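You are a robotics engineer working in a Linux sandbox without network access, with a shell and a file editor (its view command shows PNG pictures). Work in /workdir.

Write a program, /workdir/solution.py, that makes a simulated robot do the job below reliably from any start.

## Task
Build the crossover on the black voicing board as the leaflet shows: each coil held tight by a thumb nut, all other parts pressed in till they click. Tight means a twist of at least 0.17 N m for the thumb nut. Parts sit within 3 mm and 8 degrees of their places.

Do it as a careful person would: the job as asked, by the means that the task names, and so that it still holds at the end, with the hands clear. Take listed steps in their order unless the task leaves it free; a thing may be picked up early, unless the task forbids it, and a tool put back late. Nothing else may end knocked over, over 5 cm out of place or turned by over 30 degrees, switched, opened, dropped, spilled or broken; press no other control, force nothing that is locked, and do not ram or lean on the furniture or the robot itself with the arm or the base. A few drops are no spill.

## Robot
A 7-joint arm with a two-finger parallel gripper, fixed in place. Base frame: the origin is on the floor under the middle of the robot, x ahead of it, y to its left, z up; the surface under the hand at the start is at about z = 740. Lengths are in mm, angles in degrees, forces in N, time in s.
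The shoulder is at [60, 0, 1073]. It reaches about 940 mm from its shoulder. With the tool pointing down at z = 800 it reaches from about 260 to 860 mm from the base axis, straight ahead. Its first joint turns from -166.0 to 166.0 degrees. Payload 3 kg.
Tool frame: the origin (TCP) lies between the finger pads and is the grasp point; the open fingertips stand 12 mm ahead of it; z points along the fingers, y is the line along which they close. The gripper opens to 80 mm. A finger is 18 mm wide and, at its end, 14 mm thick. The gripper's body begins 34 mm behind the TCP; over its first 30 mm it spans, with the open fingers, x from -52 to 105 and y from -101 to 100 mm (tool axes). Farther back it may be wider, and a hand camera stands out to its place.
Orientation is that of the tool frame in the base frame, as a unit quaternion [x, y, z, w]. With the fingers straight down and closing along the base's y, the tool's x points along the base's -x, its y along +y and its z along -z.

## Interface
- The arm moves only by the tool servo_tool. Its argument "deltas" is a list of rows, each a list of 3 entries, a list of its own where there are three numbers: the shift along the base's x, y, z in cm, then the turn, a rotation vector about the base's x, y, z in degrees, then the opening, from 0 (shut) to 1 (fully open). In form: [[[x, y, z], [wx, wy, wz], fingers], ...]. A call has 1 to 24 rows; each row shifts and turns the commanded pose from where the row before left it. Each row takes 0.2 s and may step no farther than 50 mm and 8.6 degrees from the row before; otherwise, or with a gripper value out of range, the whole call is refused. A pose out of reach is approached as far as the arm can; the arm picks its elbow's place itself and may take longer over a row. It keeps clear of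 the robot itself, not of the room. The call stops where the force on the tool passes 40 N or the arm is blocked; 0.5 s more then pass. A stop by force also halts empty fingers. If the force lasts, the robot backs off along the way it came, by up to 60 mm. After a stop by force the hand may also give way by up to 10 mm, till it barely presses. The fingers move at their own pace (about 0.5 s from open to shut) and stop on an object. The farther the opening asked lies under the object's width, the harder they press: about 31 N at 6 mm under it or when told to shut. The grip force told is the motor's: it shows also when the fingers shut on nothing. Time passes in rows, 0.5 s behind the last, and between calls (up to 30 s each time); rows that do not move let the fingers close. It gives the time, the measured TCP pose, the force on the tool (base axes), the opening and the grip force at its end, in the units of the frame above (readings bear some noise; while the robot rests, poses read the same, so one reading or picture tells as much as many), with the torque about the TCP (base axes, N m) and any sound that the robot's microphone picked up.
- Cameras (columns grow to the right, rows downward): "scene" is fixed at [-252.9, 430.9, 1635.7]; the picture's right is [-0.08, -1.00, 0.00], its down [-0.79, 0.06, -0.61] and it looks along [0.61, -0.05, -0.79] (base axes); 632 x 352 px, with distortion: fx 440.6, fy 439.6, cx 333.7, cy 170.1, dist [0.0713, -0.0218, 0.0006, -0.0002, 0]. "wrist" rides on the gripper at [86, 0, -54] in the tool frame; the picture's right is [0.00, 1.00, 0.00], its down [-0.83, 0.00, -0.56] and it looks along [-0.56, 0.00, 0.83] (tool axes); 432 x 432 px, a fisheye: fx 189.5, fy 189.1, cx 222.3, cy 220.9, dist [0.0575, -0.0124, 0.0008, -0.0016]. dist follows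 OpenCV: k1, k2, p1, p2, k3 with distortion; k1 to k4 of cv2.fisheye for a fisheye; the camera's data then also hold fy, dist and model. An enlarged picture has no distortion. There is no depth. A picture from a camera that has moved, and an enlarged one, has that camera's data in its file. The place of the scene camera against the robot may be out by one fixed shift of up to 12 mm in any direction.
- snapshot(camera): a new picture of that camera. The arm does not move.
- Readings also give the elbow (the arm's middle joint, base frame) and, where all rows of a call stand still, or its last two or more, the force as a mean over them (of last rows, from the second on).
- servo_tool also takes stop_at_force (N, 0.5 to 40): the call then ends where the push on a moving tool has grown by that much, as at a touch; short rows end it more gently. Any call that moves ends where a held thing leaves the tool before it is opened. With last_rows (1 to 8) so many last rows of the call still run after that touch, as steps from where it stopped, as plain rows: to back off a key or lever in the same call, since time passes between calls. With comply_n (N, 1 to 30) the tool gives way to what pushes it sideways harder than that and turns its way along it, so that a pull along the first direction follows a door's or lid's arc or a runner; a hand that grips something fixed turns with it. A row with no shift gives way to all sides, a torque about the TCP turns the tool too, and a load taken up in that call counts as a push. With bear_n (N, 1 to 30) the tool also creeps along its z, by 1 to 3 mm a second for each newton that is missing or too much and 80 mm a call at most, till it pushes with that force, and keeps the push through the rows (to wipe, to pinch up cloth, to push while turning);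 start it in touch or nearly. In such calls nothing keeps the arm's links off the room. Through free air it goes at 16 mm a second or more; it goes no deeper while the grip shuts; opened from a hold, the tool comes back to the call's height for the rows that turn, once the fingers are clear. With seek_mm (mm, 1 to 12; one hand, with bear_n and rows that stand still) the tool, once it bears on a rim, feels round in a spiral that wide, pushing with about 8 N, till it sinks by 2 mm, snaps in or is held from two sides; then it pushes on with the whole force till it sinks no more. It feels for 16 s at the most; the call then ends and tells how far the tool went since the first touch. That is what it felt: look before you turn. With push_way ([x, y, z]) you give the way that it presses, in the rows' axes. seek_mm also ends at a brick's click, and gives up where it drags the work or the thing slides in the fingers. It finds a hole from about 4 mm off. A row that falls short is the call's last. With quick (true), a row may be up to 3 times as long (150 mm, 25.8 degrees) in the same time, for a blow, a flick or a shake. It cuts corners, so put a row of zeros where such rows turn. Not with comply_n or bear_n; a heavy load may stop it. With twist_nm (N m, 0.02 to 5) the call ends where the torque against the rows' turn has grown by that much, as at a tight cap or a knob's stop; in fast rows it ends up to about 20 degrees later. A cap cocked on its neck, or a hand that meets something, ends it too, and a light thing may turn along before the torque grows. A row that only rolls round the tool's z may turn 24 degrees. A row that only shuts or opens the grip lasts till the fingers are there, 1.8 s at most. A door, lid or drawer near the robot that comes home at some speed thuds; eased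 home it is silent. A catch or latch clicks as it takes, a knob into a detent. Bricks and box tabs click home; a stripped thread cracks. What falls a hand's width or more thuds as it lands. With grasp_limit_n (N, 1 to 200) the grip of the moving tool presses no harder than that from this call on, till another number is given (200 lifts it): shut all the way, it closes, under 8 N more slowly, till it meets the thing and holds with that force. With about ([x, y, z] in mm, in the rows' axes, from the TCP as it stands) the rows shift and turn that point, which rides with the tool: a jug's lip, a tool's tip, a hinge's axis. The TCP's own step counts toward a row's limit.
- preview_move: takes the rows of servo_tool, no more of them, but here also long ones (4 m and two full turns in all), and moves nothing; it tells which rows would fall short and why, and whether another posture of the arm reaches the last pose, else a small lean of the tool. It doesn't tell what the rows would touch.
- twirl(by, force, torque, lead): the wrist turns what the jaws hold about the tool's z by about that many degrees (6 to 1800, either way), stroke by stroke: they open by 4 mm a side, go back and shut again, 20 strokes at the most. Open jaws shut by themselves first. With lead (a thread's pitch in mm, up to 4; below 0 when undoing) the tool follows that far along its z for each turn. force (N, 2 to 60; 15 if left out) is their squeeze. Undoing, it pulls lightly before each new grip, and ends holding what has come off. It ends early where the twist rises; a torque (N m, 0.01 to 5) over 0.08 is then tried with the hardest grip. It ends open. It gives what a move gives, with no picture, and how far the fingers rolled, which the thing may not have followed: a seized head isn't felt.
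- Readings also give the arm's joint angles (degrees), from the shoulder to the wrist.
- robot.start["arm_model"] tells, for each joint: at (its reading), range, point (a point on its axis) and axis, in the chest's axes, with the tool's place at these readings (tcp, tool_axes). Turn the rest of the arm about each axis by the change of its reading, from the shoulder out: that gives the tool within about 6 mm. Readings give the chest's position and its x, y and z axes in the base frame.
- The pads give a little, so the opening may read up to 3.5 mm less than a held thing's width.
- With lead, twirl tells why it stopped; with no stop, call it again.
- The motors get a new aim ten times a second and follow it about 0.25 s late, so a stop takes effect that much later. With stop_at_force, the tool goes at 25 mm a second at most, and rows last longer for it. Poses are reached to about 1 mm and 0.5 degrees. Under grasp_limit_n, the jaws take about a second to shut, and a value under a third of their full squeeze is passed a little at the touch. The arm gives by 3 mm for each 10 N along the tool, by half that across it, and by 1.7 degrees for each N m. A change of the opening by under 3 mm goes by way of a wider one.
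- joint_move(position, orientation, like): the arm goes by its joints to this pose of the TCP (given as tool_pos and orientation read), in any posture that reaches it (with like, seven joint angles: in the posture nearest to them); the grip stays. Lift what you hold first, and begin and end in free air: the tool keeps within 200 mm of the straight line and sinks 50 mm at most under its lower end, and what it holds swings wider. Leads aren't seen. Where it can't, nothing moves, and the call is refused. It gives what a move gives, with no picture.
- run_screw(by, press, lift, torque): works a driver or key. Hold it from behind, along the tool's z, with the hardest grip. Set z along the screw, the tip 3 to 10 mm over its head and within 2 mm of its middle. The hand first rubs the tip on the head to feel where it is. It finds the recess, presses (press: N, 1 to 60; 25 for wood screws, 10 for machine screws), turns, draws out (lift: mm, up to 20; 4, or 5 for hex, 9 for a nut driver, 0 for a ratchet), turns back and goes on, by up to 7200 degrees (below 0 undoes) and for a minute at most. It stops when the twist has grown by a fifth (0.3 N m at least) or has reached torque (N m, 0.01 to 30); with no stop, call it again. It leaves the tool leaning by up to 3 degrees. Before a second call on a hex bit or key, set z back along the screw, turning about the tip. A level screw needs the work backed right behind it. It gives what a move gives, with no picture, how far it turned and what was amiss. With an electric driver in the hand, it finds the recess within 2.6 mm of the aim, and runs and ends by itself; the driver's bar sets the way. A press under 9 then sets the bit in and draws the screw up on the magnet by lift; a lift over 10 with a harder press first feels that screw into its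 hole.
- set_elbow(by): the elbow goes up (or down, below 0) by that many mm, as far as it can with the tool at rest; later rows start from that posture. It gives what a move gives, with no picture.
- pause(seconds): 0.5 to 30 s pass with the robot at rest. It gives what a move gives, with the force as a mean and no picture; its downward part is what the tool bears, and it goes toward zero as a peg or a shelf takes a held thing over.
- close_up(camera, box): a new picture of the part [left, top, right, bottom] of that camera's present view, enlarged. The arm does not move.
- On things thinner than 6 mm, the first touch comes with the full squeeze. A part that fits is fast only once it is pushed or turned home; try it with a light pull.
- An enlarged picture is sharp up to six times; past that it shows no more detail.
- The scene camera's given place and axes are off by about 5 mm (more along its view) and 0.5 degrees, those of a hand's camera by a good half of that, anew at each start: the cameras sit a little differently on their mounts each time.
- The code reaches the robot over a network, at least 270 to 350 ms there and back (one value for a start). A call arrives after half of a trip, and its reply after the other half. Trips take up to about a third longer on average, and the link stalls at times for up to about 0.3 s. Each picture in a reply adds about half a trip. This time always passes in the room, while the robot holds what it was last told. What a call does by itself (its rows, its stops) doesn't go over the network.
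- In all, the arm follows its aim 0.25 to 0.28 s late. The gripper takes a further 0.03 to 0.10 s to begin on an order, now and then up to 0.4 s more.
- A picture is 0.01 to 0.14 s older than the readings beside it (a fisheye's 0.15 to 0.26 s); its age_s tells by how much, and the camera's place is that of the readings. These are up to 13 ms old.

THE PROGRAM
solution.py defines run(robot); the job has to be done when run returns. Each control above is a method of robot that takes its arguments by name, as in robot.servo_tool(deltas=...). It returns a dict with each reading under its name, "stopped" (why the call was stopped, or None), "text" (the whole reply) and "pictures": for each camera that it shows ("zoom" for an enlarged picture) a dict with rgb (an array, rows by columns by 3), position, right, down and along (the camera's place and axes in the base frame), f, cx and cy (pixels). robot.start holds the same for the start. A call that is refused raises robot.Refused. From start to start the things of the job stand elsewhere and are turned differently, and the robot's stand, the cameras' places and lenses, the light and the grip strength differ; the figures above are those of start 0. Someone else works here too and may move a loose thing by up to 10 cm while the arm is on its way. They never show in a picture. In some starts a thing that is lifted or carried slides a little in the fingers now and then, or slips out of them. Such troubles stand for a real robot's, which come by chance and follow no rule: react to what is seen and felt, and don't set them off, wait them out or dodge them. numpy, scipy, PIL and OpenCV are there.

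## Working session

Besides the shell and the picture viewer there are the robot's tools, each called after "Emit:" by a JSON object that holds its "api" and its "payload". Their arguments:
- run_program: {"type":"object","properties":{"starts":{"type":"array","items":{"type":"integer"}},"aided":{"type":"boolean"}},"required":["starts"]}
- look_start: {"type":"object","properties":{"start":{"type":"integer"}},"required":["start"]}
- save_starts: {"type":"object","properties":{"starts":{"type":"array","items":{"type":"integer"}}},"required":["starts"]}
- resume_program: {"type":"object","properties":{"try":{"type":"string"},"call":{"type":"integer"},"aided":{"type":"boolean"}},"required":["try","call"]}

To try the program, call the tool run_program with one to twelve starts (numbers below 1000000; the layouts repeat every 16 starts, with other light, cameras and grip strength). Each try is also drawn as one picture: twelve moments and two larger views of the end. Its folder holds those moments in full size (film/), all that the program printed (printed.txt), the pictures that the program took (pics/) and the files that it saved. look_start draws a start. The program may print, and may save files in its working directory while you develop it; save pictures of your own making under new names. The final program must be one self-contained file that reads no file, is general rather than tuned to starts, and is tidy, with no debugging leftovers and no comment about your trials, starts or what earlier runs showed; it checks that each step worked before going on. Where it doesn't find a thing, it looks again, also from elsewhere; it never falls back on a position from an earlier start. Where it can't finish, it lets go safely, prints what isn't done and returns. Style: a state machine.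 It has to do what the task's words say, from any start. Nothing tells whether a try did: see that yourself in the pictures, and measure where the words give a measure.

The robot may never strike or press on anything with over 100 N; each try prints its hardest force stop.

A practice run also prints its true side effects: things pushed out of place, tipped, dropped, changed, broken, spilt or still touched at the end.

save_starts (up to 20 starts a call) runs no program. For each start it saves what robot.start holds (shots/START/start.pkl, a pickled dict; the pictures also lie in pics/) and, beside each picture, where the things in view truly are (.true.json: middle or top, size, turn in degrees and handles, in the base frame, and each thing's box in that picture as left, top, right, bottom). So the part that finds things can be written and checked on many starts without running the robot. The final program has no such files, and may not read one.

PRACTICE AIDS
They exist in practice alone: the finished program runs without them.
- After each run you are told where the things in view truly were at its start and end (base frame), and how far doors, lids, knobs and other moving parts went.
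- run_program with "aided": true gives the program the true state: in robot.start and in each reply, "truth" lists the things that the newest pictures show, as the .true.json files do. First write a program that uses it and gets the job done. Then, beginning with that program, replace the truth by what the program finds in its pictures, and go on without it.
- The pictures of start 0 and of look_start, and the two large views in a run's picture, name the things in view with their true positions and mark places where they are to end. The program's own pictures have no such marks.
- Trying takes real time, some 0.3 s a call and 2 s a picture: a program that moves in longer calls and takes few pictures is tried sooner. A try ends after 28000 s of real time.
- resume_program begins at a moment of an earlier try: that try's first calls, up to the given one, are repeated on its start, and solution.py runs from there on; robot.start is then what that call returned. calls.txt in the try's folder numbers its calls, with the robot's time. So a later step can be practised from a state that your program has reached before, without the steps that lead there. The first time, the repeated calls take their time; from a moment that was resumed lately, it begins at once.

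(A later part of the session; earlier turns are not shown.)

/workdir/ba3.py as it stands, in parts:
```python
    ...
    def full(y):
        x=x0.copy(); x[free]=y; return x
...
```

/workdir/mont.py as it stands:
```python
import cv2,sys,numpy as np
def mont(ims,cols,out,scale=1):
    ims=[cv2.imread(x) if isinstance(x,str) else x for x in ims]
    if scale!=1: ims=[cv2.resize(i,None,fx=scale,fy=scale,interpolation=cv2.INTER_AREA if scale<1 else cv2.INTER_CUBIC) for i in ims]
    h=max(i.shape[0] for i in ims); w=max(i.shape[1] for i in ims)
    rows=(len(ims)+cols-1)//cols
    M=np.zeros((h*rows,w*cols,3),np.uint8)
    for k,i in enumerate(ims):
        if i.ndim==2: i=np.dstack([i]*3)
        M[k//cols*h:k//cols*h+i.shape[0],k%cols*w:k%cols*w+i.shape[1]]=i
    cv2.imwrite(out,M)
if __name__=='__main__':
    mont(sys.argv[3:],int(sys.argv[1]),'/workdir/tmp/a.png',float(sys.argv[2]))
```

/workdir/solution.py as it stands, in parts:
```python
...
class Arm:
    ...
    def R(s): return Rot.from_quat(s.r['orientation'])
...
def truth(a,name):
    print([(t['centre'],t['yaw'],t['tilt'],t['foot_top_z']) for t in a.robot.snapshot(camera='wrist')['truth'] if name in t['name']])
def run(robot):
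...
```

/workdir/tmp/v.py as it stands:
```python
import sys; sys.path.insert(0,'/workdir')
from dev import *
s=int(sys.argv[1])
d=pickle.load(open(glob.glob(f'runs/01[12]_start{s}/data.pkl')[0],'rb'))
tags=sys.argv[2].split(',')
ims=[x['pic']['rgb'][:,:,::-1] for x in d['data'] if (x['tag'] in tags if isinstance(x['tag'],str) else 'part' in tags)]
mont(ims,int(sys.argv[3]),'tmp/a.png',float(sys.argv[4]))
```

Emit:
{"api": "run_program", "payload": {"starts": [2], "aided": true}}

```text
start 2: the program ran to its end; ended at 100 s after 45 calls; force stops 0; side effects: none; picture: runs/020_start2/film.png
truly, at the start (base frame, mm): cream coil middle [285.0, 690.0, 753.0], turned -6.0 degrees; orange coil middle [406.0, 625.0, 751.0], turned 111.0 degrees; grey coil middle [152.0, 550.0, 749.0], turned 130.0 degrees; white resistor middle [239.0, 243.0, 746.0], turned -85.0 degrees; green resistor middle [319.0, 554.0, 746.0], turned 83.0 degrees; white resistor middle [192.0, 301.0, 746.0], turned -10.0 degrees; terminal block middle [526.0, 32.0, 752.0], turned 46.0 degrees; terminal block middle [407.0, 134.0, 752.0], turned 100.0 degrees; terminal block middle [474.0, 7.0, 752.0], turned 130.0 degrees; thumb nut middle [226.0, 567.0, 747.0], turned 127.0 degrees; thumb nut middle [181.0, 425.0, 747.0], turned -80.0 degrees; thumb nut middle [114.0, 639.0, 747.0], turned -131.0 degrees; red capacitor middle [621.0, 228.0, 767.0], turned -45.0 degrees; blue capacitor middle [670.0, 178.0, 764.0], turned -45.0 degrees; yellow capacitor middle [631.0, 142.0, 762.0], turned -45.0 degrees; round capacitor middle [581.0, 226.0, 767.0], turned 9.0 degrees
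truly, at the end (base frame, mm): cream coil middle [285.0, 690.0, 753.0], turned -6.0 degrees; white resistor middle [239.0, 243.0, 746.0], turned -85.0 degrees; white resistor middle [192.0, 301.0, 746.0], turned -10.0 degrees; terminal block middle [526.0, 32.0, 752.0], turned 46.0 degrees; terminal block middle [407.0, 134.0, 752.0], turned 100.0 degrees; terminal block middle [474.0, 7.0, 752.0], turned 130.0 degrees; thumb nut middle [181.0, 425.0, 747.0], turned -80.0 degrees; red capacitor middle [621.0, 228.0, 767.0], turned -45.0 degrees; blue capacitor middle [670.0, 178.0, 764.0], turned -45.0 degrees; yellow capacitor middle [631.0, 142.0, 762.0], turned -45.0 degrees; round capacitor middle [581.0, 226.0, 767.0], turned 9.0 degrees; round capacitor middle [543.0, 153.0, 770.0], turned -45.0 degrees; blue test lead middle [-123.0, 676.0, 743.0]; blue plug middle [-18.0, 724.0, 746.0], turned -45.0 degrees; blue plug middle [-75.0, 781.0, 746.0], turned -45.0 degrees; tweeter test box middle [46.0, 873.0, 784.0], turned -45.0 degrees
-35 13.5 [-0.9, -0.2, 0.0]
-40 21.6 [-0.6, 0.1, 2.6]
-45 29.1 [-0.1, -0.4, 0.2]
-50 36.2 [-1.1, -0.7, 2.0]
35 55.5 [0.1, -0.8, 0.3]
45 64.2 [-0.1, -0.4, 0.7]
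50 72.9 [0.6, -0.8, 0.9]
55 81.4 [1.4, -2.3, 3.9]
60 89.6 [0.1, -0.3, 0.0]
65 97.5 [0.6, -0.1, 1.1]
```

```bash
mkdir -p /workdir/src && cd /workdir && cat > src/a_geometry.py <<'E'
"""Builds the two-way crossover on the voicing board, step by step as the leaflet shows.

Lengths are in mm and angles in degrees. A pose is a 4x4 matrix in the base frame.
The board's frame has u to the right, v toward the leaflet and its origin in the middle of the top face.
"""
from dataclasses import dataclass, field
from itertools import product

import cv2
import numpy as np
from scipy.optimize import least_squares
from scipy.spatial.transform import Rotation

X, Y, Z = np.eye(3)


# ---------------------------------------------------------------- geometry

def pose(rotation=np.eye(3), position=(0, 0, 0)):
    """Pose(s) from rotation matrices and positions; leading axes broadcast."""
    rotation, position = np.asarray(rotation, float), np.asarray(position, float)
    out = np.zeros(np.broadcast_shapes(rotation.shape[:-2], position.shape[:-1]) + (4, 4))
    out[..., :3, :3], out[..., :3, 3], out[..., 3, 3] = rotation, position, 1
    return out


def shift(x=0, y=0, z=0):
    return pose(position=(x, y, z))


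def rotation(vector):
    vector = np.asarray(vector, float)
    return Rotation.from_rotvec(vector.reshape(-1, 3), degrees=True).as_matrix().reshape(vector.shape + (3,))


def turn(axis, degrees):
    return pose(rotation(np.multiply.outer(degrees, axis)))


def rotvec(matrix):
    return Rotation.from_matrix(matrix[..., :3, :3]).as_rotvec(degrees=True)


def inverse(frame):
    back = np.swapaxes(frame[..., :3, :3], -1, -2)
    return pose(back, -(back @ frame[..., :3, 3:])[..., 0])


def place(frame, points):
    return np.asarray(points, float) @ np.swapaxes(frame[..., :3, :3], -1, -2) + (
        frame[:3, 3] if frame.ndim == 2 else frame[..., None, :3, 3])


def nudged(frame, step):
    """The pose shifted by step[:3] and turned about its own origin by step[3:], both in base axes."""
    step = np.asarray(step, float)
    return pose(rotation(step[..., 3:]) @ frame[..., :3, :3], frame[..., :3, 3] + step[..., :3])


def raised(frame, height):
    return shift(z=height) @ frame


def unit(vector):
    return vector / (np.linalg.norm(vector, axis=-1, keepdims=True) + 1e-9)


def wrap(degrees, low=-180):
    return (degrees - low) % 360 + low


def heading(vector):
    return np.degrees(np.arctan2(vector[..., 1], vector[..., 0]))


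def angle(a, b):
    return np.degrees(np.arccos(np.clip(np.sum(unit(a) * unit(b), -1), -1, 1)))


def apart(a, b):
    return np.linalg.norm(a[..., :3, 3] - b[..., :3, 3], axis=-1)


def circle(count):
    steps = np.arange(count) * 2 * np.pi / count
    return np.c_[np.cos(steps), np.sin(steps), 0 * steps]


def grid(*axes):
    return np.stack(np.meshgrid(*axes, indexing="ij"), -1).reshape(-1, len(axes))


def span(low, high, step):
    return np.linspace(low, high, int(np.ceil((high - low) / step)) + 1)


def shell(low, high, step):
    """Points on the surface of a box."""
    points = grid(*(span(a, b, step) for a, b in zip(low, high)))
    return points[(np.isclose(points, low) | np.isclose(points, high)).any(1)]

E
cat > src/c_view.py <<'E'

# ---------------------------------------------------------------- pictures

def blur(image, sigma):
    return cv2.GaussianBlur(image, (0, 0), sigma)


def sample(image, pixels):
    """Bilinear samples of an image at pixels of any shape; zero outside of it."""
    flat = np.ascontiguousarray(pixels, np.float32).reshape(-1, 2)
    padded = np.resize(flat, (-(-len(flat) // 1024), 1024, 2))
    values = cv2.remap(image, padded, None, cv2.INTER_LINEAR).reshape(padded.size // 2, -1)
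    return values[:len(flat)].reshape(pixels.shape[:-1] + image.shape[2:])


def peak(response):
    """Column and row of a map's maximum, between the pixels, and its value."""
    row, column = np.unravel_index(response.argmax(), response.shape)
    padded = np.pad(response, 1, mode="reflect")
    lines = padded[row + 1, column:column + 3], padded[row:row + 3, column + 1]
    offsets = [0.5 * (a - c) / min(a - 2 * b + c, -1e-9) for a, b, c in lines]
    return np.add((column, row), offsets), response[row, column]


class Lens:
    """Where a camera stands and how it projects."""

    def __init__(self, picture):
        left, _, right = np.linalg.svd(np.array([picture[k] for k in ("right", "down", "along")], float).T)
        self.given = self.pose = pose(left @ right, picture["position"])
        self.focal = np.array([picture["f"], picture.get("fy", picture["f"])])
        self.middle = np.array([picture["cx"], picture["cy"]]) - 0.4
        self.model, self.dist = picture.get("model"), picture.get("dist")

    def project(self, points):
        local = (points - self.pose[:3, 3]) @ self.pose[:3, :3]
        plane, k = local[..., :2], self.dist
        if self.model == "fisheye":
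            radius = np.linalg.norm(plane, axis=-1, keepdims=True) + 1e-9
            theta = np.arctan2(radius, local[..., 2:])
            plane = plane / radius * theta * np.polyval([*k[::-1], 1], np.minimum(theta, 1.5) ** 2)
        else:
            plane = plane / np.maximum(local[..., 2:], 1e-3)
            if k is not None:
                plane = plane * np.polyval([k[1], k[0], 1], np.minimum(np.sum(plane ** 2, -1, keepdims=True), 2))
        return plane * self.focal + self.middle


class View(Lens):
    """A picture as log brightness and two colour ratios, which shadows hardly change."""

    def __init__(self, picture):
        super().__init__(picture)
        red, green, blue = np.log(picture["rgb"].astype(np.float32) + 12).transpose(2, 0, 1)
        self.image = np.dstack([(red + green + blue) / 3, red - green, blue - green])
        self.size = np.array(red.shape[::-1])

    def shows(self, points, margin=2):
        pixels = self.project(points)
        return ((pixels >= margin) & (pixels < self.size - 1 - margin)).all(-1)

    def flatten(self, frame, us, vs):
        """The picture laid on the plane z = 0 of a frame, rows along v and columns along u, and the plane's points."""
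        points = place(frame, grid(vs, us, [0])[:, [1, 0, 2]]).reshape(len(vs), len(us), 3)
        pixels = self.project(points).astype(np.float32)
        return cv2.remap(self.image, pixels, None, cv2.INTER_LINEAR, borderMode=cv2.BORDER_REPLICATE), points


def contrast(image, fine, coarse):
    return blur(image, fine) - blur(image, coarse)


def board_pattern(res, yaw):
    """The empty board's bright and dark marks, turned by yaw, and the area that they cover."""
    steps = np.arange(-(210 // res), 210 // res + 1) * res
    u, v, _ = place(turn(Z, -yaw), grid(steps, steps, [0])[:, [1, 0, 2]]).reshape(len(steps), -1, 3).transpose(2, 0, 1)
    marks = np.where((abs(u) < BOARD[0] / 2) & (abs(v) < BOARD[1] / 2), 0.0, 0.5)
    for su, sv, length, width, _ in SOCKETS:
        marks[(abs(u - su) < length / 2) & (abs(v - sv) < width / 2)] = 1.2
    for ru, rv, radius in RINGS:
        marks[abs(np.hypot(u - ru, v - rv) - radius) < res / 2] = 0.5
    marks[(abs(u) < 68) & (abs(v + 91) < 4)] = 0.5
    marks, area = contrast(marks, 1, 20 / res), (abs(u) < BOARD[0] / 2 + 12) & (abs(v) < BOARD[1] / 2 + 12)
    return ((marks - marks[area].mean()) * area).astype(np.float32), area.astype(np.float32)


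def find_board(view, around, reach, yaws, res):
    """The best match of the board within reach of a point, and how good it is (0 to 1)."""
    steps = [np.arange(-r - 210, r + 211, res) for r in reach]
    flat, points = view.flatten(pose(position=around), *steps)
    image = np.clip(contrast(flat[..., 0], 1, 20 / res), -0.5, 0.5) * view.shows(points).astype(np.float32)
    matches = []
    for yaw in yaws:
        marks, area = board_pattern(res, yaw)
        match = cv2.matchTemplate(image, marks, cv2.TM_CCORR) / np.linalg.norm(marks)
        at, score = peak(match / np.sqrt(cv2.matchTemplate(image ** 2, area, cv2.TM_CCORR) + 5))
        matches.append((score, yaw, *(at * res - reach)))
    score, yaw, dx, dy = max(matches)
    return pose(position=around) @ shift(dx, dy) @ turn(Z, yaw), score


def board_marks(view, board, reach):
    """Pairs of a point on the board and its pixel, for the rings and socket holes that a view shows."""
    marks = [((u, v, 0), radius + 3, lambda r, radius=radius: np.exp(-((r - radius) / 0.8) ** 2), 0.35)
             for u, v, radius in RINGS]
    marks += [((u + side * pitch / 2, v, SOCKET_TOP), 3.5, lambda r: np.tanh((r - 1.3) * 2), 0.6)
              for u, v, _, _, pitch in SOCKETS for side in (-1, 1)]
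    pairs, res = [], 0.25
    for point, half, profile, least in marks:
        frame = board @ shift(*point)
        inner, outer = (np.arange(-round(h / res), round(h / res) + 1) * res for h in (half, half + reach))
        flat, points = view.flatten(frame, outer, outer)
        pattern = profile(np.hypot(*np.meshgrid(inner, inner))).astype(np.float32)
        at, score = peak(cv2.matchTemplate(contrast(flat[..., 0], 0.5, 12), pattern, cv2.TM_CCOEFF_NORMED))
        offset = at * res - reach
        if score > least and abs(offset).max() < reach - res and view.shows(points).mean() > 0.95:
            pairs.append((*point, *view.project(place(frame, [*offset, 0]))))
    return np.reshape(pairs, (-1, 5))


def calibrate(views, board):
    """The board's pose and the error of the camera's mount, from views of the board; also the misfit left."""
    def model(x):
        return nudged(board, [*x[:3], 0, 0, x[3]]), nudged(np.eye(4), x[4:])

    def misfit(x):
        frame, mount = model(x)
        errors = [x[4:] / (200, 200, 200, 20, 20, 20)]
        for view, pairs in zip(views, seen):
            view.pose = view.given @ mount
            scale = apart(view.pose, frame) / view.focal[0]
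            errors.append(scale * (view.project(place(frame, pairs[:, :3])) - pairs[:, 3:]).ravel())
        return np.concatenate(errors)

    yaw, x = heading(board[:3, 0]), np.zeros(10)
    seen = [board_marks(view, find_board(view, board[:3, 3], (24, 24), yaw + np.arange(-3, 4), 2)[0], 3.5)
            for view in views]
    for scale in (1.0, 0.3, 0.2):
        fit = least_squares(misfit, x, loss="soft_l1" if scale == 1 else "cauchy", f_scale=scale)
        x, errors = fit.x, misfit(fit.x)
        seen = [board_marks(view, model(x)[0], 2.5) for view in views]
    return *model(x), np.median(abs(errors)) if len(errors) > 50 else np.inf

E
cat > src/b_things.py <<'E'

# ---------------------------------------------------------------- the board and the parts

BOARD = (320, 200, 18)
TRAY = (140, 160, 15)
RINGS = ((-108, 60, 29.6), (-25, 60, 24.6), (45, 60, 19.6))                  # u, v, radius
SOCKETS = ((-75, -6, 44, 22, 30), (-8, -6, 34, 18, 22.5), (50, -6, 28, 15, 15),  # u, v, length, width, pitch
           (122, 62, 24, 18, 10), (122, 2, 24, 18, 10))
SOCKET_TOP = 8
E
cat > build.py <<'E'
import glob,sys
s=''.join(open(f).read() for f in sorted(glob.glob('/workdir/src/[a-y]_*.py')))
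open('/workdir/sol.py','w').write(s)
if len(sys.argv)>1:
    open('/workdir/solution.py','w').write(s+''.join(open('/workdir/'+f).read() for f in sys.argv[1:] if f!='final'))
E
cat > t_cal.py <<'E'
import sol,pickle,glob,time,sys,numpy as np
from sol import *
np.set_printoptions(precision=2,suppress=True,linewidth=170)
out={}
for s in range(20,32):
    d=pickle.load(open(f'runs/012_start{s}/data.pkl','rb')); t0=time.time()
    b,sc=find_board(View(d['start']['pictures']['scene']),(350,0,758),(500,800),range(0,360,3),4)
    t1=time.time()
    views=[View(x['pic']) for x in d['data'] if x['tag']=='cal']
    b1,sc1=find_board(views[2],b[:3,3],(60,60),heading(b[:3,0])+np.arange(-6,7),2)
    B,M,e=calibrate(views,b1)
    red=[t for t in d['things'] if 'red' in t['name']][0]
    print(s,round(sc,2),round(sc1,2),b[:3,3]-B[:3,3],b1[:3,3]-B[:3,3],B[:3,3],heading(B[:3,0]).round(2),M[:3,3],rotvec(M),e.round(3),[len(board_marks(v,B,2.5)) for v in views],place(inverse(B),red['centre']),round(t1-t0,1),round(time.time()-t1,1))
    out[s]=(B,M)
pickle.dump(out,open('tmp/cal.pkl','wb'))
E
python3 build.py && python3 t_cal.py
```

```text
20 0.66 0.44 [14.04 44.73  1.43] [0.08 3.28 1.43] [524.38 115.29 756.57] -90.32 [-2.71  0.25 -0.66] [-0.02 -0.04  0.45] 0.033 [4, 11, 4, 11, 4, 11, 6, 7, 5, 12] [242.86  76.99  10.43] 1.5 6.3
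21 0.58 0.43 [ 3.3  23.61  0.23] [-0.24 -0.88  0.23] [575.17 115.22 757.77] -89.49 [-0.8   0.29 -6.69] [-0.1   0.21 -0.29] 0.065 [6, 11, 6, 10, 6, 10, 6, 11, 6, 10] [243.87  72.68   9.23] 1.5 6.9
22 0.59 0.48 [ 19.03 -12.92  -4.32] [-0.09  4.82 -4.32] [289.58 454.02 762.32] -45.49 [ 1.14  0.03 -0.68] [ 0.38 -0.31  0.13] 0.038 [6, 9, 7, 8, 0, 0, 3, 0, 9, 9] [243.62  76.63   4.68] 1.5 6.2
23 0.68 0.46 [  5.93 -14.36   1.16] [ 1.96 -1.62  1.16] [575.29  64.89 756.84] -89.64 [ 1.17 -1.01 -2.67] [ 0.04  0.16 -0.21] 0.07 [7, 9, 6, 8, 6, 8, 9, 9, 9, 9] [243.36  73.17  10.16] 1.0 4.5
24 0.7 0.45 [8.96 1.59 0.68] [-2.79 -3.22  0.68] [396.04 487.98 757.32] -45.38 [3.25 3.87 6.09] [ 0.04 -0.02  0.2 ] 0.075 [6, 9, 6, 9, 6, 9, 8, 10, 7, 9] [242.7   76.56   9.68] 0.9 4.6
25 0.67 0.5 [ 19.56 -10.15   0.25] [-0.74  2.52  0.25] [289.46 452.76 757.75] -45.37 [ 0.12 -2.1  -0.38] [-0.21 -0.34  0.45] 0.072 [7, 9, 7, 8, 7, 8, 9, 9, 8, 9] [242.97  77.07   9.25] 1.0 4.5
26 0.68 0.46 [-4.76 -3.25  0.22] [-0.16 -1.02  0.22] [ 346.43 -325.46  757.78] -134.84 [ 0.44  1.15 -2.46] [ 0.24  0.11 -0.01] 0.044 [6, 10, 6, 9, 6, 9, 8, 9, 7, 9] [242.73  74.36   9.22] 1.0 4.6
27 0.56 0.48 [-1.78 29.8   0.92] [-0.    0.14  0.92] [395.4  558.36 757.08] -44.96 [ 2.58 -1.68 -2.18] [-0.2  -0.43 -0.36] 0.047 [6, 11, 6, 10, 6, 10, 6, 11, 6, 11] [243.27  75.66   9.92] 0.9 4.4
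28 0.61 0.41 [8.49 4.17 0.63] [ 1.3  -3.    0.63] [325.39 487.88 757.37] -44.84 [ 1.31  0.68 -4.31] [-0.13  0.33 -0.15] 0.063 [6, 10, 6, 9, 6, 9, 8, 9, 7, 9] [243.09  74.09   9.63] 1.1 7.0
29 0.59 0.43 [-0.34  7.61 -0.59] [ 1.14  1.42 -0.59] [ 452.64 -431.36  758.59] -135.13 [ 0.05 -0.24  3.41] [-0.12  0.12  0.09] 0.058 [5, 10, 6, 9, 6, 9, 7, 10, 6, 9] [242.57  75.5    8.41] 1.4 6.2
30 0.66 0.45 [9.25 6.28 0.82] [-0.45 -1.48  0.82] [325.27 417.13 757.18] -45.0 [ 0.32 -0.28  0.6 ] [-0.32  0.25  0.09] 0.078 [6, 10, 6, 9, 6, 9, 7, 10, 6, 9] [243.14  74.67   9.82] 1.2 6.6
31 0.62 0.43 [15.56 15.63  0.61] [-0.27 -0.27  0.61] [525.06 164.93 757.39] -90.37 [ 0.81 -0.54  1.03] [-0.16  0.12  0.54] 0.099 [6, 10, 6, 10, 6, 10, 6, 10, 6, 9] [242.44  76.51   9.61] 1.6 7.4
```

```bash
cd /workdir && python3 - <<'E'
s=open('src/c_view.py').read()
s=s.replace("""              for u, v, _, _, pitch in SOCKETS for side in (-1, 1)]""","""              for u, v, _, _, pitch in SOCKETS for side in (-1, 1) if reach < pitch / 2]""")
s=s.replace("""    yaw, x = heading(board[:3, 0]), np.zeros(10)
    seen = [board_marks(view, find_board(view, board[:3, 3], (24, 24), yaw + np.arange(-3, 4), 2)[0], 3.5)
            for view in views]
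    for scale in (1.0, 0.3, 0.2):
        fit = least_squares(misfit, x, loss="soft_l1" if scale == 1 else "cauchy", f_scale=scale)
        x, errors = fit.x, misfit(fit.x)
        seen = [board_marks(view, model(x)[0], 2.5) for view in views]
""","""    x = np.zeros(10)
    for reach, loss, scale in ((16, "soft_l1", 0.5), (4, "soft_l1", 0.2), (2.5, "cauchy", 0.2)):
        seen = [board_marks(view, model(x)[0], reach) for view in views]
        x = least_squares(misfit, x, loss=loss, f_scale=scale).x
        errors = misfit(x)
""")
s=s.replace("view.shows(points).mean() > 0.95","view.shows(points).mean() > 0.9")
open('src/c_view.py','w').write(s)
E
python3 build.py && python3 t_cal.py; python3 tmp/v.py 22 cal 5 0.8
```

```text
20 0.66 0.44 [13.75 44.8   0.46] [-0.21  3.35  0.46] [524.67 115.22 757.54] -90.18 [-1.72  0.69 -1.45] [-0.01 -0.19  0.26] 0.101 [4, 11, 4, 11, 4, 11, 6, 7, 5, 12] [242.98  76.09   9.46] 1.0 3.2
21 0.58 0.43 [ 3.31 23.61  0.22] [-0.24 -0.88  0.22] [575.17 115.22 757.78] -89.51 [-0.78  0.29 -6.7 ] [-0.1   0.21 -0.28] 0.065 [6, 11, 6, 10, 6, 10, 6, 11, 6, 11] [243.86  72.73   9.22] 0.9 3.1
22 0.59 0.48 [ 19.02 -11.83   0.33] [-0.1   5.91  0.33] [289.59 452.93 757.67] -45.2 [ 0.46 -0.48  3.78] [ 0.54 -0.32 -0.18] 0.094 [7, 9, 7, 8, 7, 8, 9, 8, 9, 9] [243.22  76.14   9.33] 1.0 3.2
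23 0.68 0.46 [  5.93 -14.36   1.13] [ 1.96 -1.62  1.13] [575.29  64.89 756.87] -89.62 [ 1.13 -1.01 -2.7 ] [ 0.04  0.17 -0.23] 0.075 [7, 9, 6, 8, 6, 9, 9, 9, 9, 9] [243.38  73.1   10.13] 1.0 3.2
24 0.7 0.45 [8.96 1.59 0.69] [-2.79 -3.22  0.69] [396.04 487.97 757.31] -45.39 [3.27 3.85 6.1 ] [ 0.04 -0.03  0.2 ] 0.073 [6, 10, 6, 9, 6, 9, 8, 10, 7, 9] [242.69  76.59   9.69] 1.0 3.2
25 0.67 0.5 [ 19.55 -10.15   0.25] [-0.74  2.51  0.25] [289.46 452.77 757.75] -45.38 [ 0.15 -2.11 -0.37] [-0.21 -0.35  0.47] 0.073 [7, 9, 7, 8, 7, 8, 9, 9, 9, 9] [242.95  77.12   9.25] 1.0 3.2
26 0.68 0.46 [-4.76 -3.25  0.22] [-0.16 -1.02  0.22] [ 346.43 -325.46  757.78] -134.85 [ 0.45  1.14 -2.47] [ 0.24  0.11 -0.01] 0.044 [6, 10, 6, 9, 6, 9, 8, 9, 7, 9] [242.72  74.38   9.22] 0.9 3.4
27 0.56 0.48 [-1.78 29.8   0.93] [-0.    0.14  0.93] [395.4  558.36 757.07] -44.96 [ 2.57 -1.68 -2.17] [-0.2  -0.43 -0.36] 0.046 [6, 11, 6, 10, 6, 10, 6, 11, 6, 11] [243.27  75.66   9.93] 1.4 4.7
28 0.61 0.41 [8.49 4.17 0.63] [ 1.3  -3.01  0.63] [325.39 487.88 757.37] -44.85 [ 1.32  0.68 -4.31] [-0.13  0.33 -0.14] 0.064 [6, 10, 6, 9, 6, 9, 8, 10, 7, 9] [243.09  74.12   9.63] 1.5 5.0
29 0.59 0.43 [-0.34  7.61 -0.59] [ 1.14  1.42 -0.59] [ 452.64 -431.35  758.59] -135.12 [ 0.04 -0.21  3.41] [-0.11  0.12  0.09] 0.058 [6, 10, 6, 9, 6, 9, 7, 10, 6, 9] [242.58  75.47   8.41] 1.5 5.0
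30 0.66 0.45 [9.25 6.28 0.83] [-0.45 -1.49  0.83] [325.27 417.13 757.17] -45.0 [ 0.31 -0.3   0.61] [-0.32  0.25  0.09] 0.079 [6, 10, 6, 9, 6, 9, 7, 10, 7, 9] [243.14  74.68   9.83] 1.5 5.4
31 0.62 0.43 [15.56 15.62  0.61] [-0.27 -0.27  0.61] [525.06 164.93 757.39] -90.37 [ 0.82 -0.55  1.03] [-0.16  0.11  0.54] 0.096 [6, 10, 6, 10, 6, 10, 7, 10, 6, 9] [242.44  76.52   9.61] 1.6 5.1
```

View /workdir/tmp/a.png

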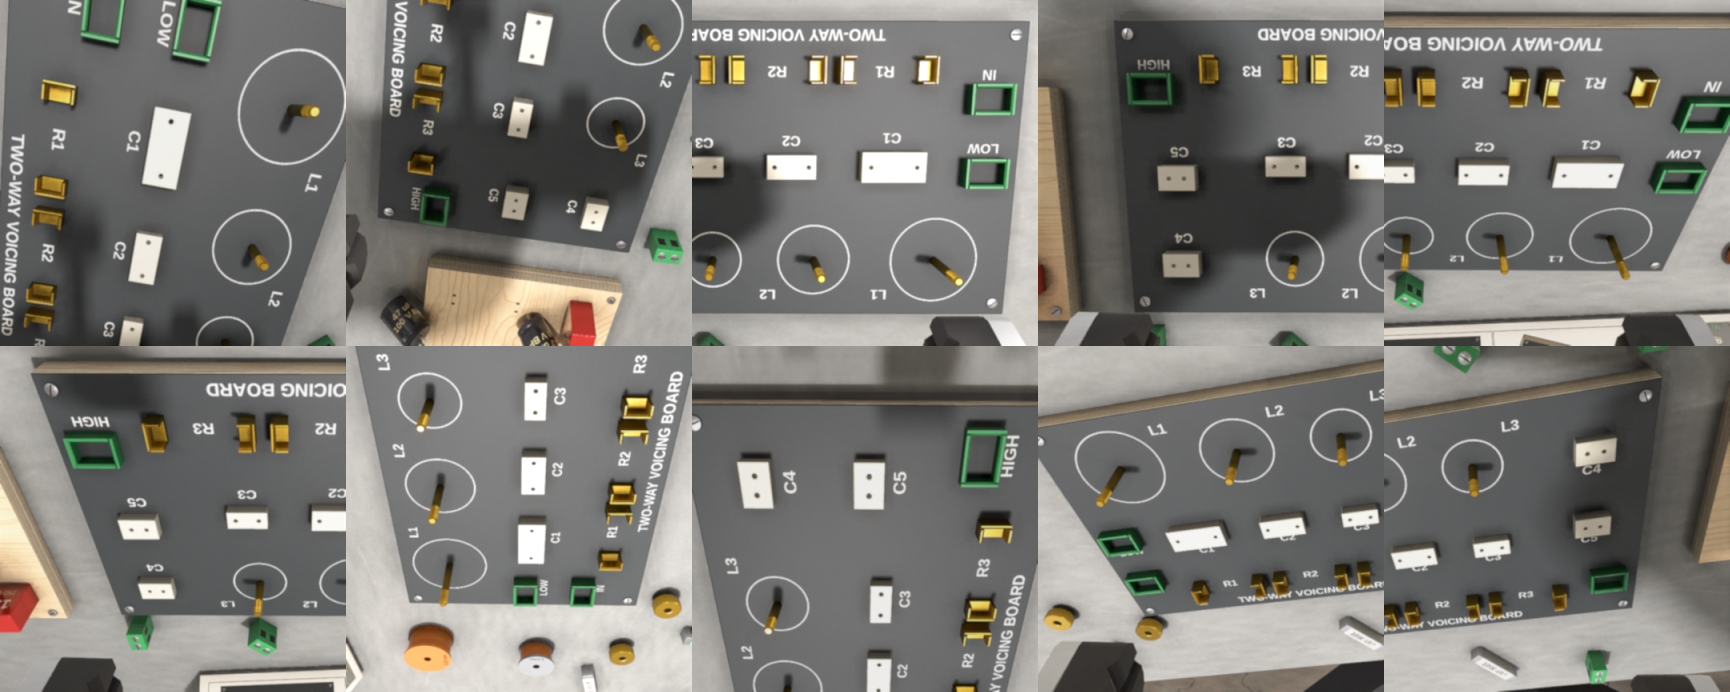

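```bash
cd /workdir
cat > t_cal.py <<'E'
import sol,pickle,glob,time,sys,numpy as np
from sol import *
np.set_printoptions(precision=2,suppress=True,linewidth=170)
out=pickle.load(open('tmp/cal.pkl','rb'))
for s in range(20,32):
    d=pickle.load(open(f'runs/012_start{s}/data.pkl','rb')); B,M=out[s]
    views=[View(x['pic']) for x in d['data'] if x['tag']=='cal']
    for v in views: v.pose=v.given@M
    seen=[board_marks(v,B,2.5) for v in views]; yaw=round(heading(B[:3,0])/45)*45
    model=lambda x:(shift(x[0],x[1],758)@turn(Z,yaw),nudged(np.eye(4),x[2:]))
    def f(x):
        b,m=model(x); e=[]
        for v,p in zip(views,seen):
            v.pose=v.given@m; e.append((v.project(place(b,p[:,:3]))-p[:,3:]).ravel()*.5)
        return np.concatenate(e)
    r=least_squares(f,np.r_[B[:2,3],M[:3,3],rotvec(M)],loss='soft_l1',f_scale=.2); out[s]=model(r.x); print(s,r.x,np.median(abs(r.fun)))
pickle.dump(out,open('tmp/cal.pkl','wb'))
E
python3 t_cal.py; cat > t_col.py <<'E'
import sol,pickle,numpy as np
from sol import *
np.set_printoptions(precision=2,suppress=True,linewidth=170)
cal=pickle.load(open('tmp/cal.pkl','rb')); S={}
for s in range(20,32):
    d=pickle.load(open(f'runs/012_start{s}/data.pkl','rb')); B,M=cal[s]
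    views=[View(x['pic']) for x in d['data'] if x['tag']=='survey']
    allp=[]
    for v in views:
        v.pose=v.given@M; P=place(B,grid(span(-450,-180,5),span(-220,130,5),[-18])); ok=v.shows(P); allp.append(sample(v.image,v.project(P[ok])))
    T=np.concatenate(allp); cast=np.median(T,0); lo=T[T[:,0]<np.percentile(T[:,0],20)]; hi=T[T[:,0]>np.percentile(T[:,0],70)]
    print(s,cast,'dark',np.median(lo,0)-cast,'lit',np.median(hi,0)-cast)
    for v in views+[View(x['pic']) for x in d['data'] if isinstance(x['tag'],dict)]:
        v.pose=v.given@M
        for t in d['things']:
            if 'round' in t['name']: continue
            F=pose(position=[*t['centre'][:2],t['foot_top_z'][1]])@turn(Z,t['yaw']); n=t['name']; w=np.array(t['size'])/2
            P=circle(12)*w[0]*.65 if 'coil' in n or 'nut' in n else grid([-.6,-.3,0,.3,.6],[-.75,.75],[0])*w
            P=place(F,P)
            if v.shows(P).all() and apart(v.pose,F)<520:
                c=np.median(sample(v.image,v.project(P)),0); R=place(shift(*F[:2,3],740),circle(24)*(w[0]+25)); ring=np.median(sample(v.image,v.project(R[v.shows(R)])),0)
                S.setdefault(n,[]).append(np.r_[c[0]-ring[0],c[1:]-cast[1:]])
for n,a in S.items(): print(n,len(a),*np.percentile(a,[2,15,50,85,98],axis=0).T)
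print({t['name']:t['size'] for t in d['things']})
E
python3 t_col.py; grep -h -A8 -i "leaflet\|tweeter" shots/*/pics/000_wrist.true.json | tr -d ' \n' | grep -o '"name":"[a-z]*\(leaflet\|box\)[^}]*' | head -20
```

```text
20 [524.85 115.15  -2.31   1.05  -1.85   0.01  -0.08   0.11] 0.0968397693189118
21 [575.01 115.23   0.4    0.41  -6.88  -0.1   -0.01   0.14] 0.08075082322760885
22 [289.58 452.86  -0.08  -0.37   3.49   0.53  -0.22  -0.35] 0.09103437150412219
23 [575.51  64.89   1.54  -0.32  -3.71   0.07   0.08   0.13] 0.11424140434081664
24 [396.11 487.94   2.38   4.19   5.46   0.04   0.14  -0.14] 0.10378206912019294
25 [289.43 452.64  -0.74  -1.91  -0.6   -0.19  -0.18   0.13] 0.07145270978156049
26 [ 346.44 -325.49    0.8     1.29   -2.64    0.25    0.04    0.13] 0.05079691094123717
27 [395.49 558.38   2.65  -0.89  -2.95  -0.14  -0.45  -0.33] 0.1019748959311002
28 [325.44 487.9    1.46   0.87  -4.82  -0.15   0.3    0.  ] 0.09620679234581431
29 [ 452.64 -431.3    -0.11   -0.47    3.93   -0.11    0.15   -0.03] 0.06349419014426871
30 [325.35 417.16   0.2    0.25  -0.19  -0.3    0.27   0.09] 0.11481686175858385
31 [525.24 164.8   -0.07  -0.07   0.42  -0.13   0.27   0.2 ] 0.10471436878418672Traceback (most recent call last):
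  File "/workdir/t_col.py", line 10, in <module>
    v.pose=v.given@M; P=place(B,grid(span(-450,-180,5),span(-220,130,5),[-18])); ok=v.shows(P); allp.append(sample(v.image,v.project(P[ok])))
                                                                                                            ~~~~~~^^^^^^^^^^^^^^^^^^^^^^^^^^
  File "/workdir/sol.py", line 122, in sample
    values = cv2.remap(image, padded, None, cv2.INTER_LINEAR).reshape(padded.size // 2, -1)
             ~~~~~~~~~^^^^^^^^^^^^^^^^^^^^^^^^^^^^^^^^^^^^^^^
cv2.error: OpenCV(4.12.0) /io/opencv/modules/imgproc/src/imgwarp.cpp:1703: error: (-215:Assertion failed) !_map1.empty() in function 'remap'
```

```bash
cd /workdir && sed -i 's/padded = np.resize(flat, (-(-len(flat) \/\/ 1024), 1024, 2))/padded = np.resize(flat, (len(flat) \/\/ 1024 + 1, 1024, 2))/' src/c_view.py && python3 build.py && python3 t_col.py;  python3 - <<'E'
import json,glob,pickle,numpy as np
seen=set()
for s in range(20,32):
    d=pickle.load(open(f'/workdir/runs/012_start{s}/data.pkl','rb')); B,M=pickle.load(open('/workdir/tmp/cal.pkl','rb'))[s]
    for x in d['data']:
        for t in x['truth'] or []:
            if any(k in t['name'] for k in('leaf','box','plug','lead')) and (s,t['name']) not in seen:
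                seen.add((s,t['name'])); print(s,t['name'],((np.array(t['centre'])-B[:3,3])@B[:3,:3]).round(),t.get('size'),t.get('yaw'),t.get('tilt'),t.get('foot_top_z'))
E
```

```text
20 [ 5.33 -0.06  0.04] dark [-0.53  0.   -0.01] lit [ 0.07 -0.    0.  ]
21 [ 5.25  0.06 -0.08] dark [-0.56  0.01 -0.02] lit [ 0.11 -0.    0.  ]
22 [ 5.3   0.02 -0.03] dark [-0.57  0.01 -0.02] lit [ 0.11 -0.    0.  ]
23 [ 5.37 -0.01  0.01] dark [-0.58  0.01 -0.01] lit [ 0.05 -0.    0.  ]
24 [ 5.35 -0.   -0.01] dark [-0.52  0.01 -0.02] lit [ 0.06 -0.    0.  ]
25 [ 5.36 -0.03  0.01] dark [-0.4   0.   -0.01] lit [ 0.05 -0.    0.  ]
26 [ 5.28  0.04 -0.05] dark [-0.43  0.01 -0.02] lit [ 0.09 -0.    0.  ]
27 [ 5.15  0.01 -0.06] dark [-0.29  0.   -0.01] lit [ 0.06 -0.    0.  ]
28 [5.43 0.   0.  ] dark [-0.7   0.   -0.02] lit [ 0.05 -0.    0.  ]
29 [ 5.52 -0.03 -0.01] dark [-0.51  0.   -0.02] lit [0.07 0.02 0.01]
30 [ 5.22  0.07 -0.11] dark [-0.63  0.01 -0.02] lit [ 0.07 -0.    0.  ]
31 [ 5.49 -0.01 -0.03] dark [-0.46  0.   -0.02] lit [0.08 0.   0.01]
cream coil 30 [-0.16 -0.01  0.24  0.27  0.32] [-0.03  0.01  0.03  0.07  0.07] [-0.18 -0.17 -0.11 -0.05  0.02]
white resistor 56 [0.06 0.13 0.23 0.4  0.48] [-0.06 -0.02  0.01  0.03  0.06] [-0.06 -0.04  0.    0.03  0.07]
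thumb nut 103 [-0.81 -0.29 -0.09  0.15  0.31] [-0.02  0.01  0.18  0.22  0.24] [-0.95 -0.93 -0.87 -0.36 -0.01]
orange coil 37 [-0.47 -0.27 -0.08  0.02  0.33] [0.19 0.23 0.36 0.5  0.54] [-0.66 -0.59 -0.47 -0.37 -0.27]
grey coil 36 [-0.48 -0.14  0.06  0.13  0.31] [-0.02 -0.01 -0.01 -0.    0.03] [0.01 0.02 0.02 0.03 0.03]
green resistor 26 [-0.18 -0.05 -0.01  0.04  0.35] [-0.29 -0.28 -0.27 -0.25 -0.21] [-0.22 -0.21 -0.2  -0.18 -0.15]
terminal block 85 [-0.71 -0.32 -0.23 -0.1   0.06] [-0.75 -0.67 -0.55 -0.4  -0.3 ] [-0.46 -0.44 -0.36 -0.26 -0.21]
yellow capacitor 44 [-0.32 -0.21 -0.15 -0.09  0.16] [-0.    0.03  0.1   0.15  0.19] [-1.14 -1.06 -0.89 -0.68 -0.57]
red capacitor 36 [-0.55 -0.48 -0.43 -0.32 -0.05] [0.44 0.7  0.81 0.95 1.1 ] [-0.09 -0.07 -0.04 -0.02 -0.  ]
blue capacitor 35 [-0.55 -0.38 -0.31 -0.24 -0.01] [-0.48 -0.41 -0.32 -0.19 -0.15] [0.36 0.38 0.49 0.53 0.57]
{'cream coil': [56.0, 56.0, 26.0], 'orange coil': [46.0, 46.0, 22.0], 'grey coil': [36.0, 36.0, 19.0], 'white resistor': [56.0, 12.0, 12.0], 'green resistor': [56.0, 12.0, 12.0], 'terminal block': [22.0, 14.0, 24.0], 'thumb nut': [25.0, 25.0, 14.0], 'red capacitor': [42.0, 20.0, 39.0], 'blue capacitor': [32.0, 16.0, 33.0], 'yellow capacitor': [26.0, 13.0, 28.0], 'round capacitor': [25.0, 25.0, 45.0]}
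```

```bash
cd /workdir && cat > tmp/mos.py <<'E'
import sys; sys.path.insert(0,'/workdir')
import sol,pickle,numpy as np,cv2
from sol import *
from mont import mont
cal=pickle.load(open('tmp/cal.pkl','rb')); ims=[]
for s in range(20,32):
    d=pickle.load(open(f'runs/012_start{s}/data.pkl','rb')); B,M=cal[s]
    us,vs=np.arange(-750,520,2.),np.arange(400,-300,-2.)
    P=place(B,grid(vs,us,[-18])[:,[1,0,2]]).reshape(len(vs),len(us),3)
    out=np.zeros(P.shape,np.uint8); best=np.full(P.shape[:2],1e9)
    for pic in [d['start']['pictures']['scene']]+[x['pic'] for x in d['data'] if x['tag']=='survey']:
        v=View(pic); 
        if 'model' not in pic: v.pose=v.given@M
        c=np.linalg.norm(P-v.pose[:3,3],axis=-1); m=v.shows(P)&(c<best); best[m]=c[m]
        out[m]=cv2.remap(pic['rgb'],v.project(P).astype(np.float32),None,1)[m]
    out=out[:,:,::-1].copy(); cv2.putText(out,str(s),(5,20),0,.7,(0,0,255),2); cv2.line(out,(125,0),(125,350),(255,0,255),1); ims.append(out)
mont(ims,3,'tmp/a.png',1)
E
python3 tmp/mos.py
```

```text
(no output)
```

View /workdir/tmp/a.png

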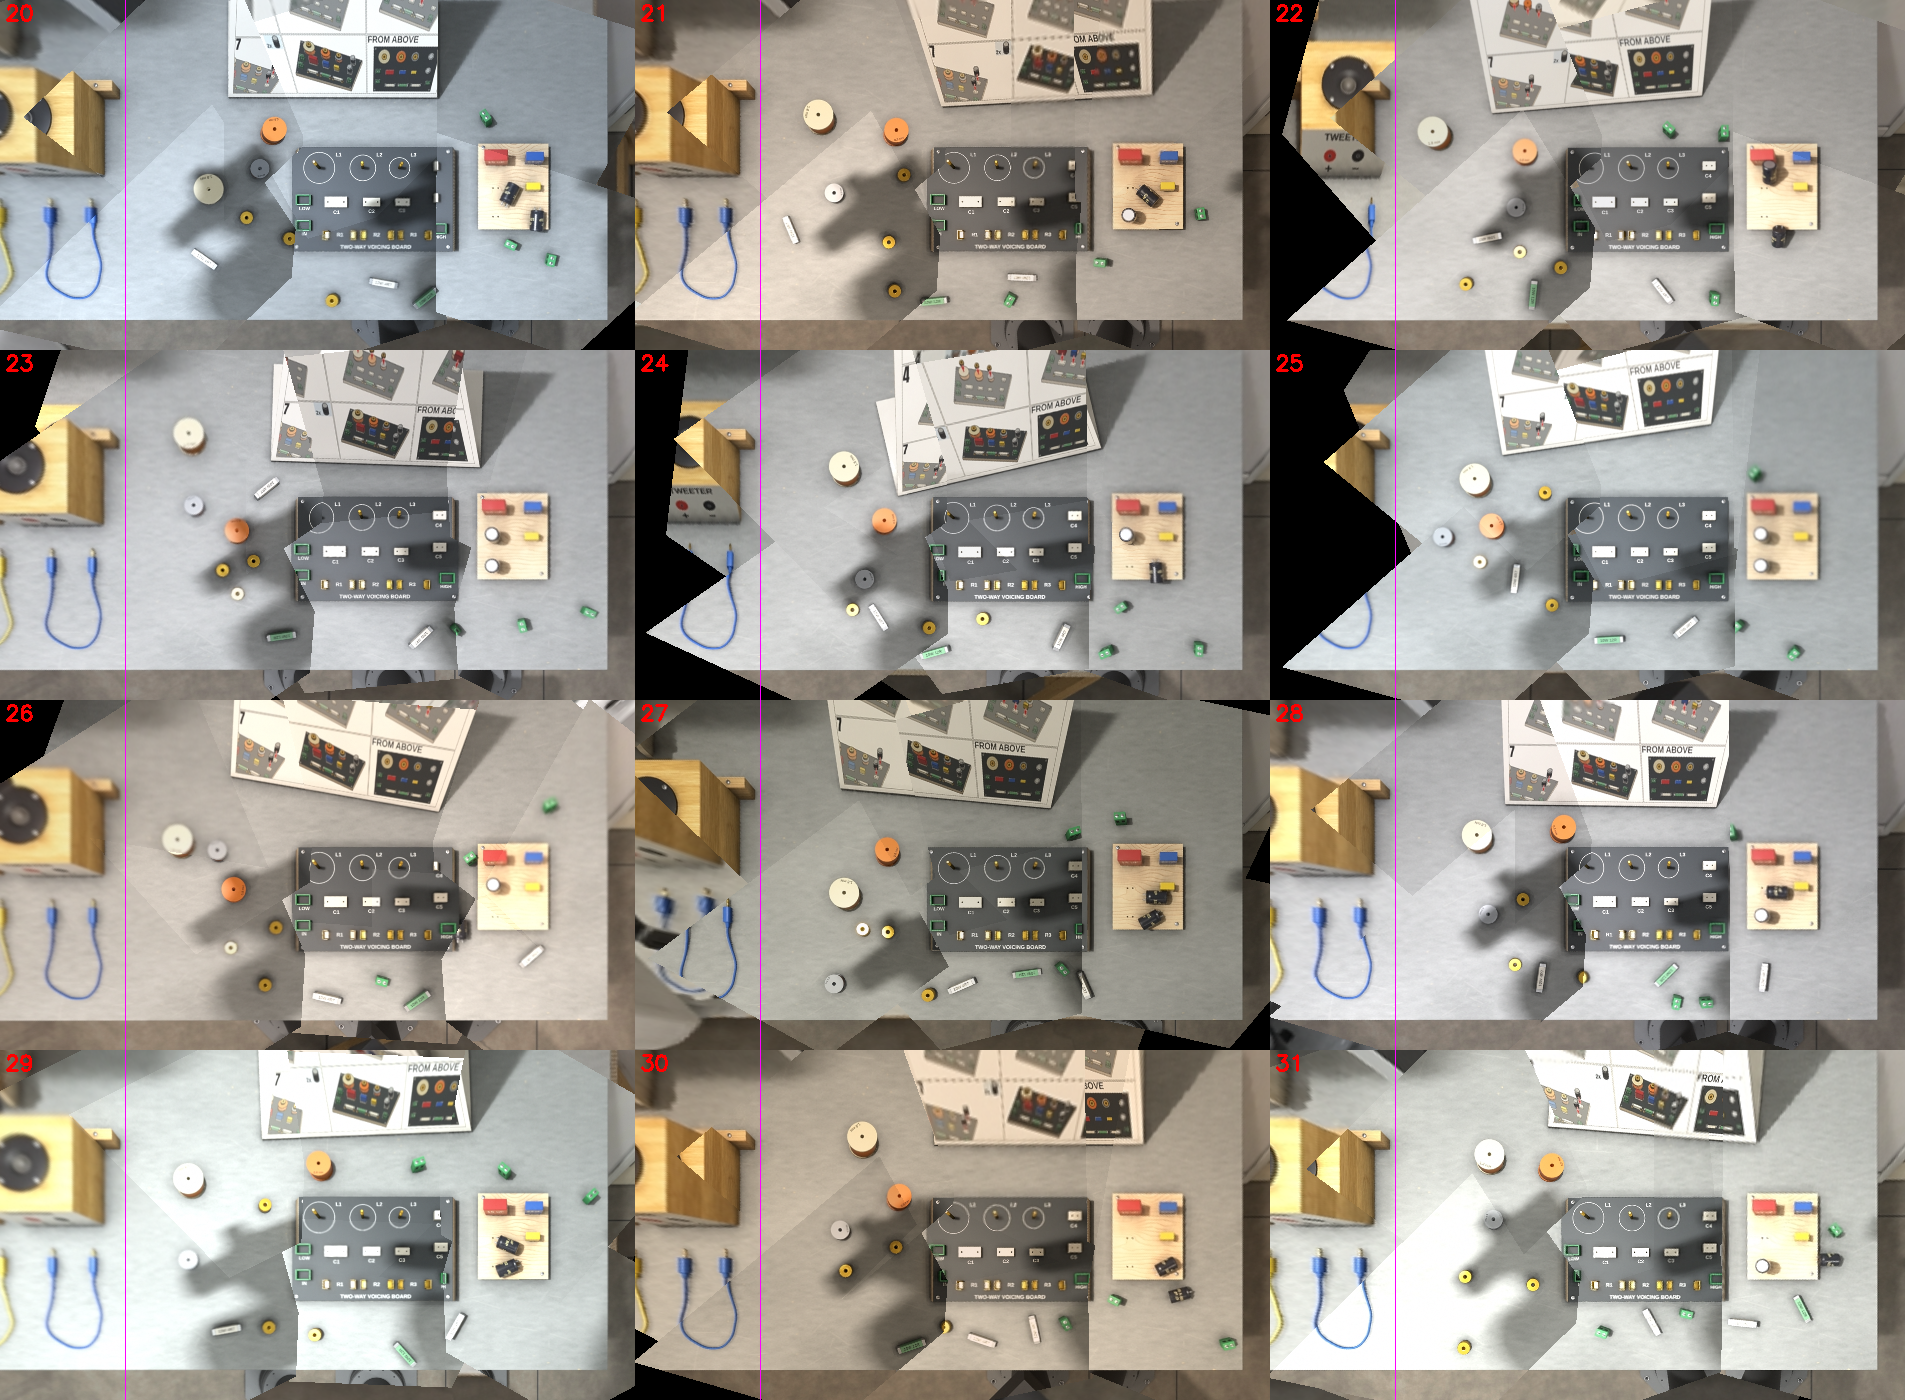

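```bash
cd /workdir
python3 tmp/v.py 31 part 9 0.5 && cp tmp/a.png tmp/b.png && python3 tmp/v.py 29 part 9 0.5 && cp tmp/a.png tmp/c.png && python3 tmp/v.py 27 part 9 0.5 && cp tmp/a.png tmp/d.png && python3 mont.py 1 1 tmp/b.png tmp/c.png tmp/d.png
```

```text
(no output)
```

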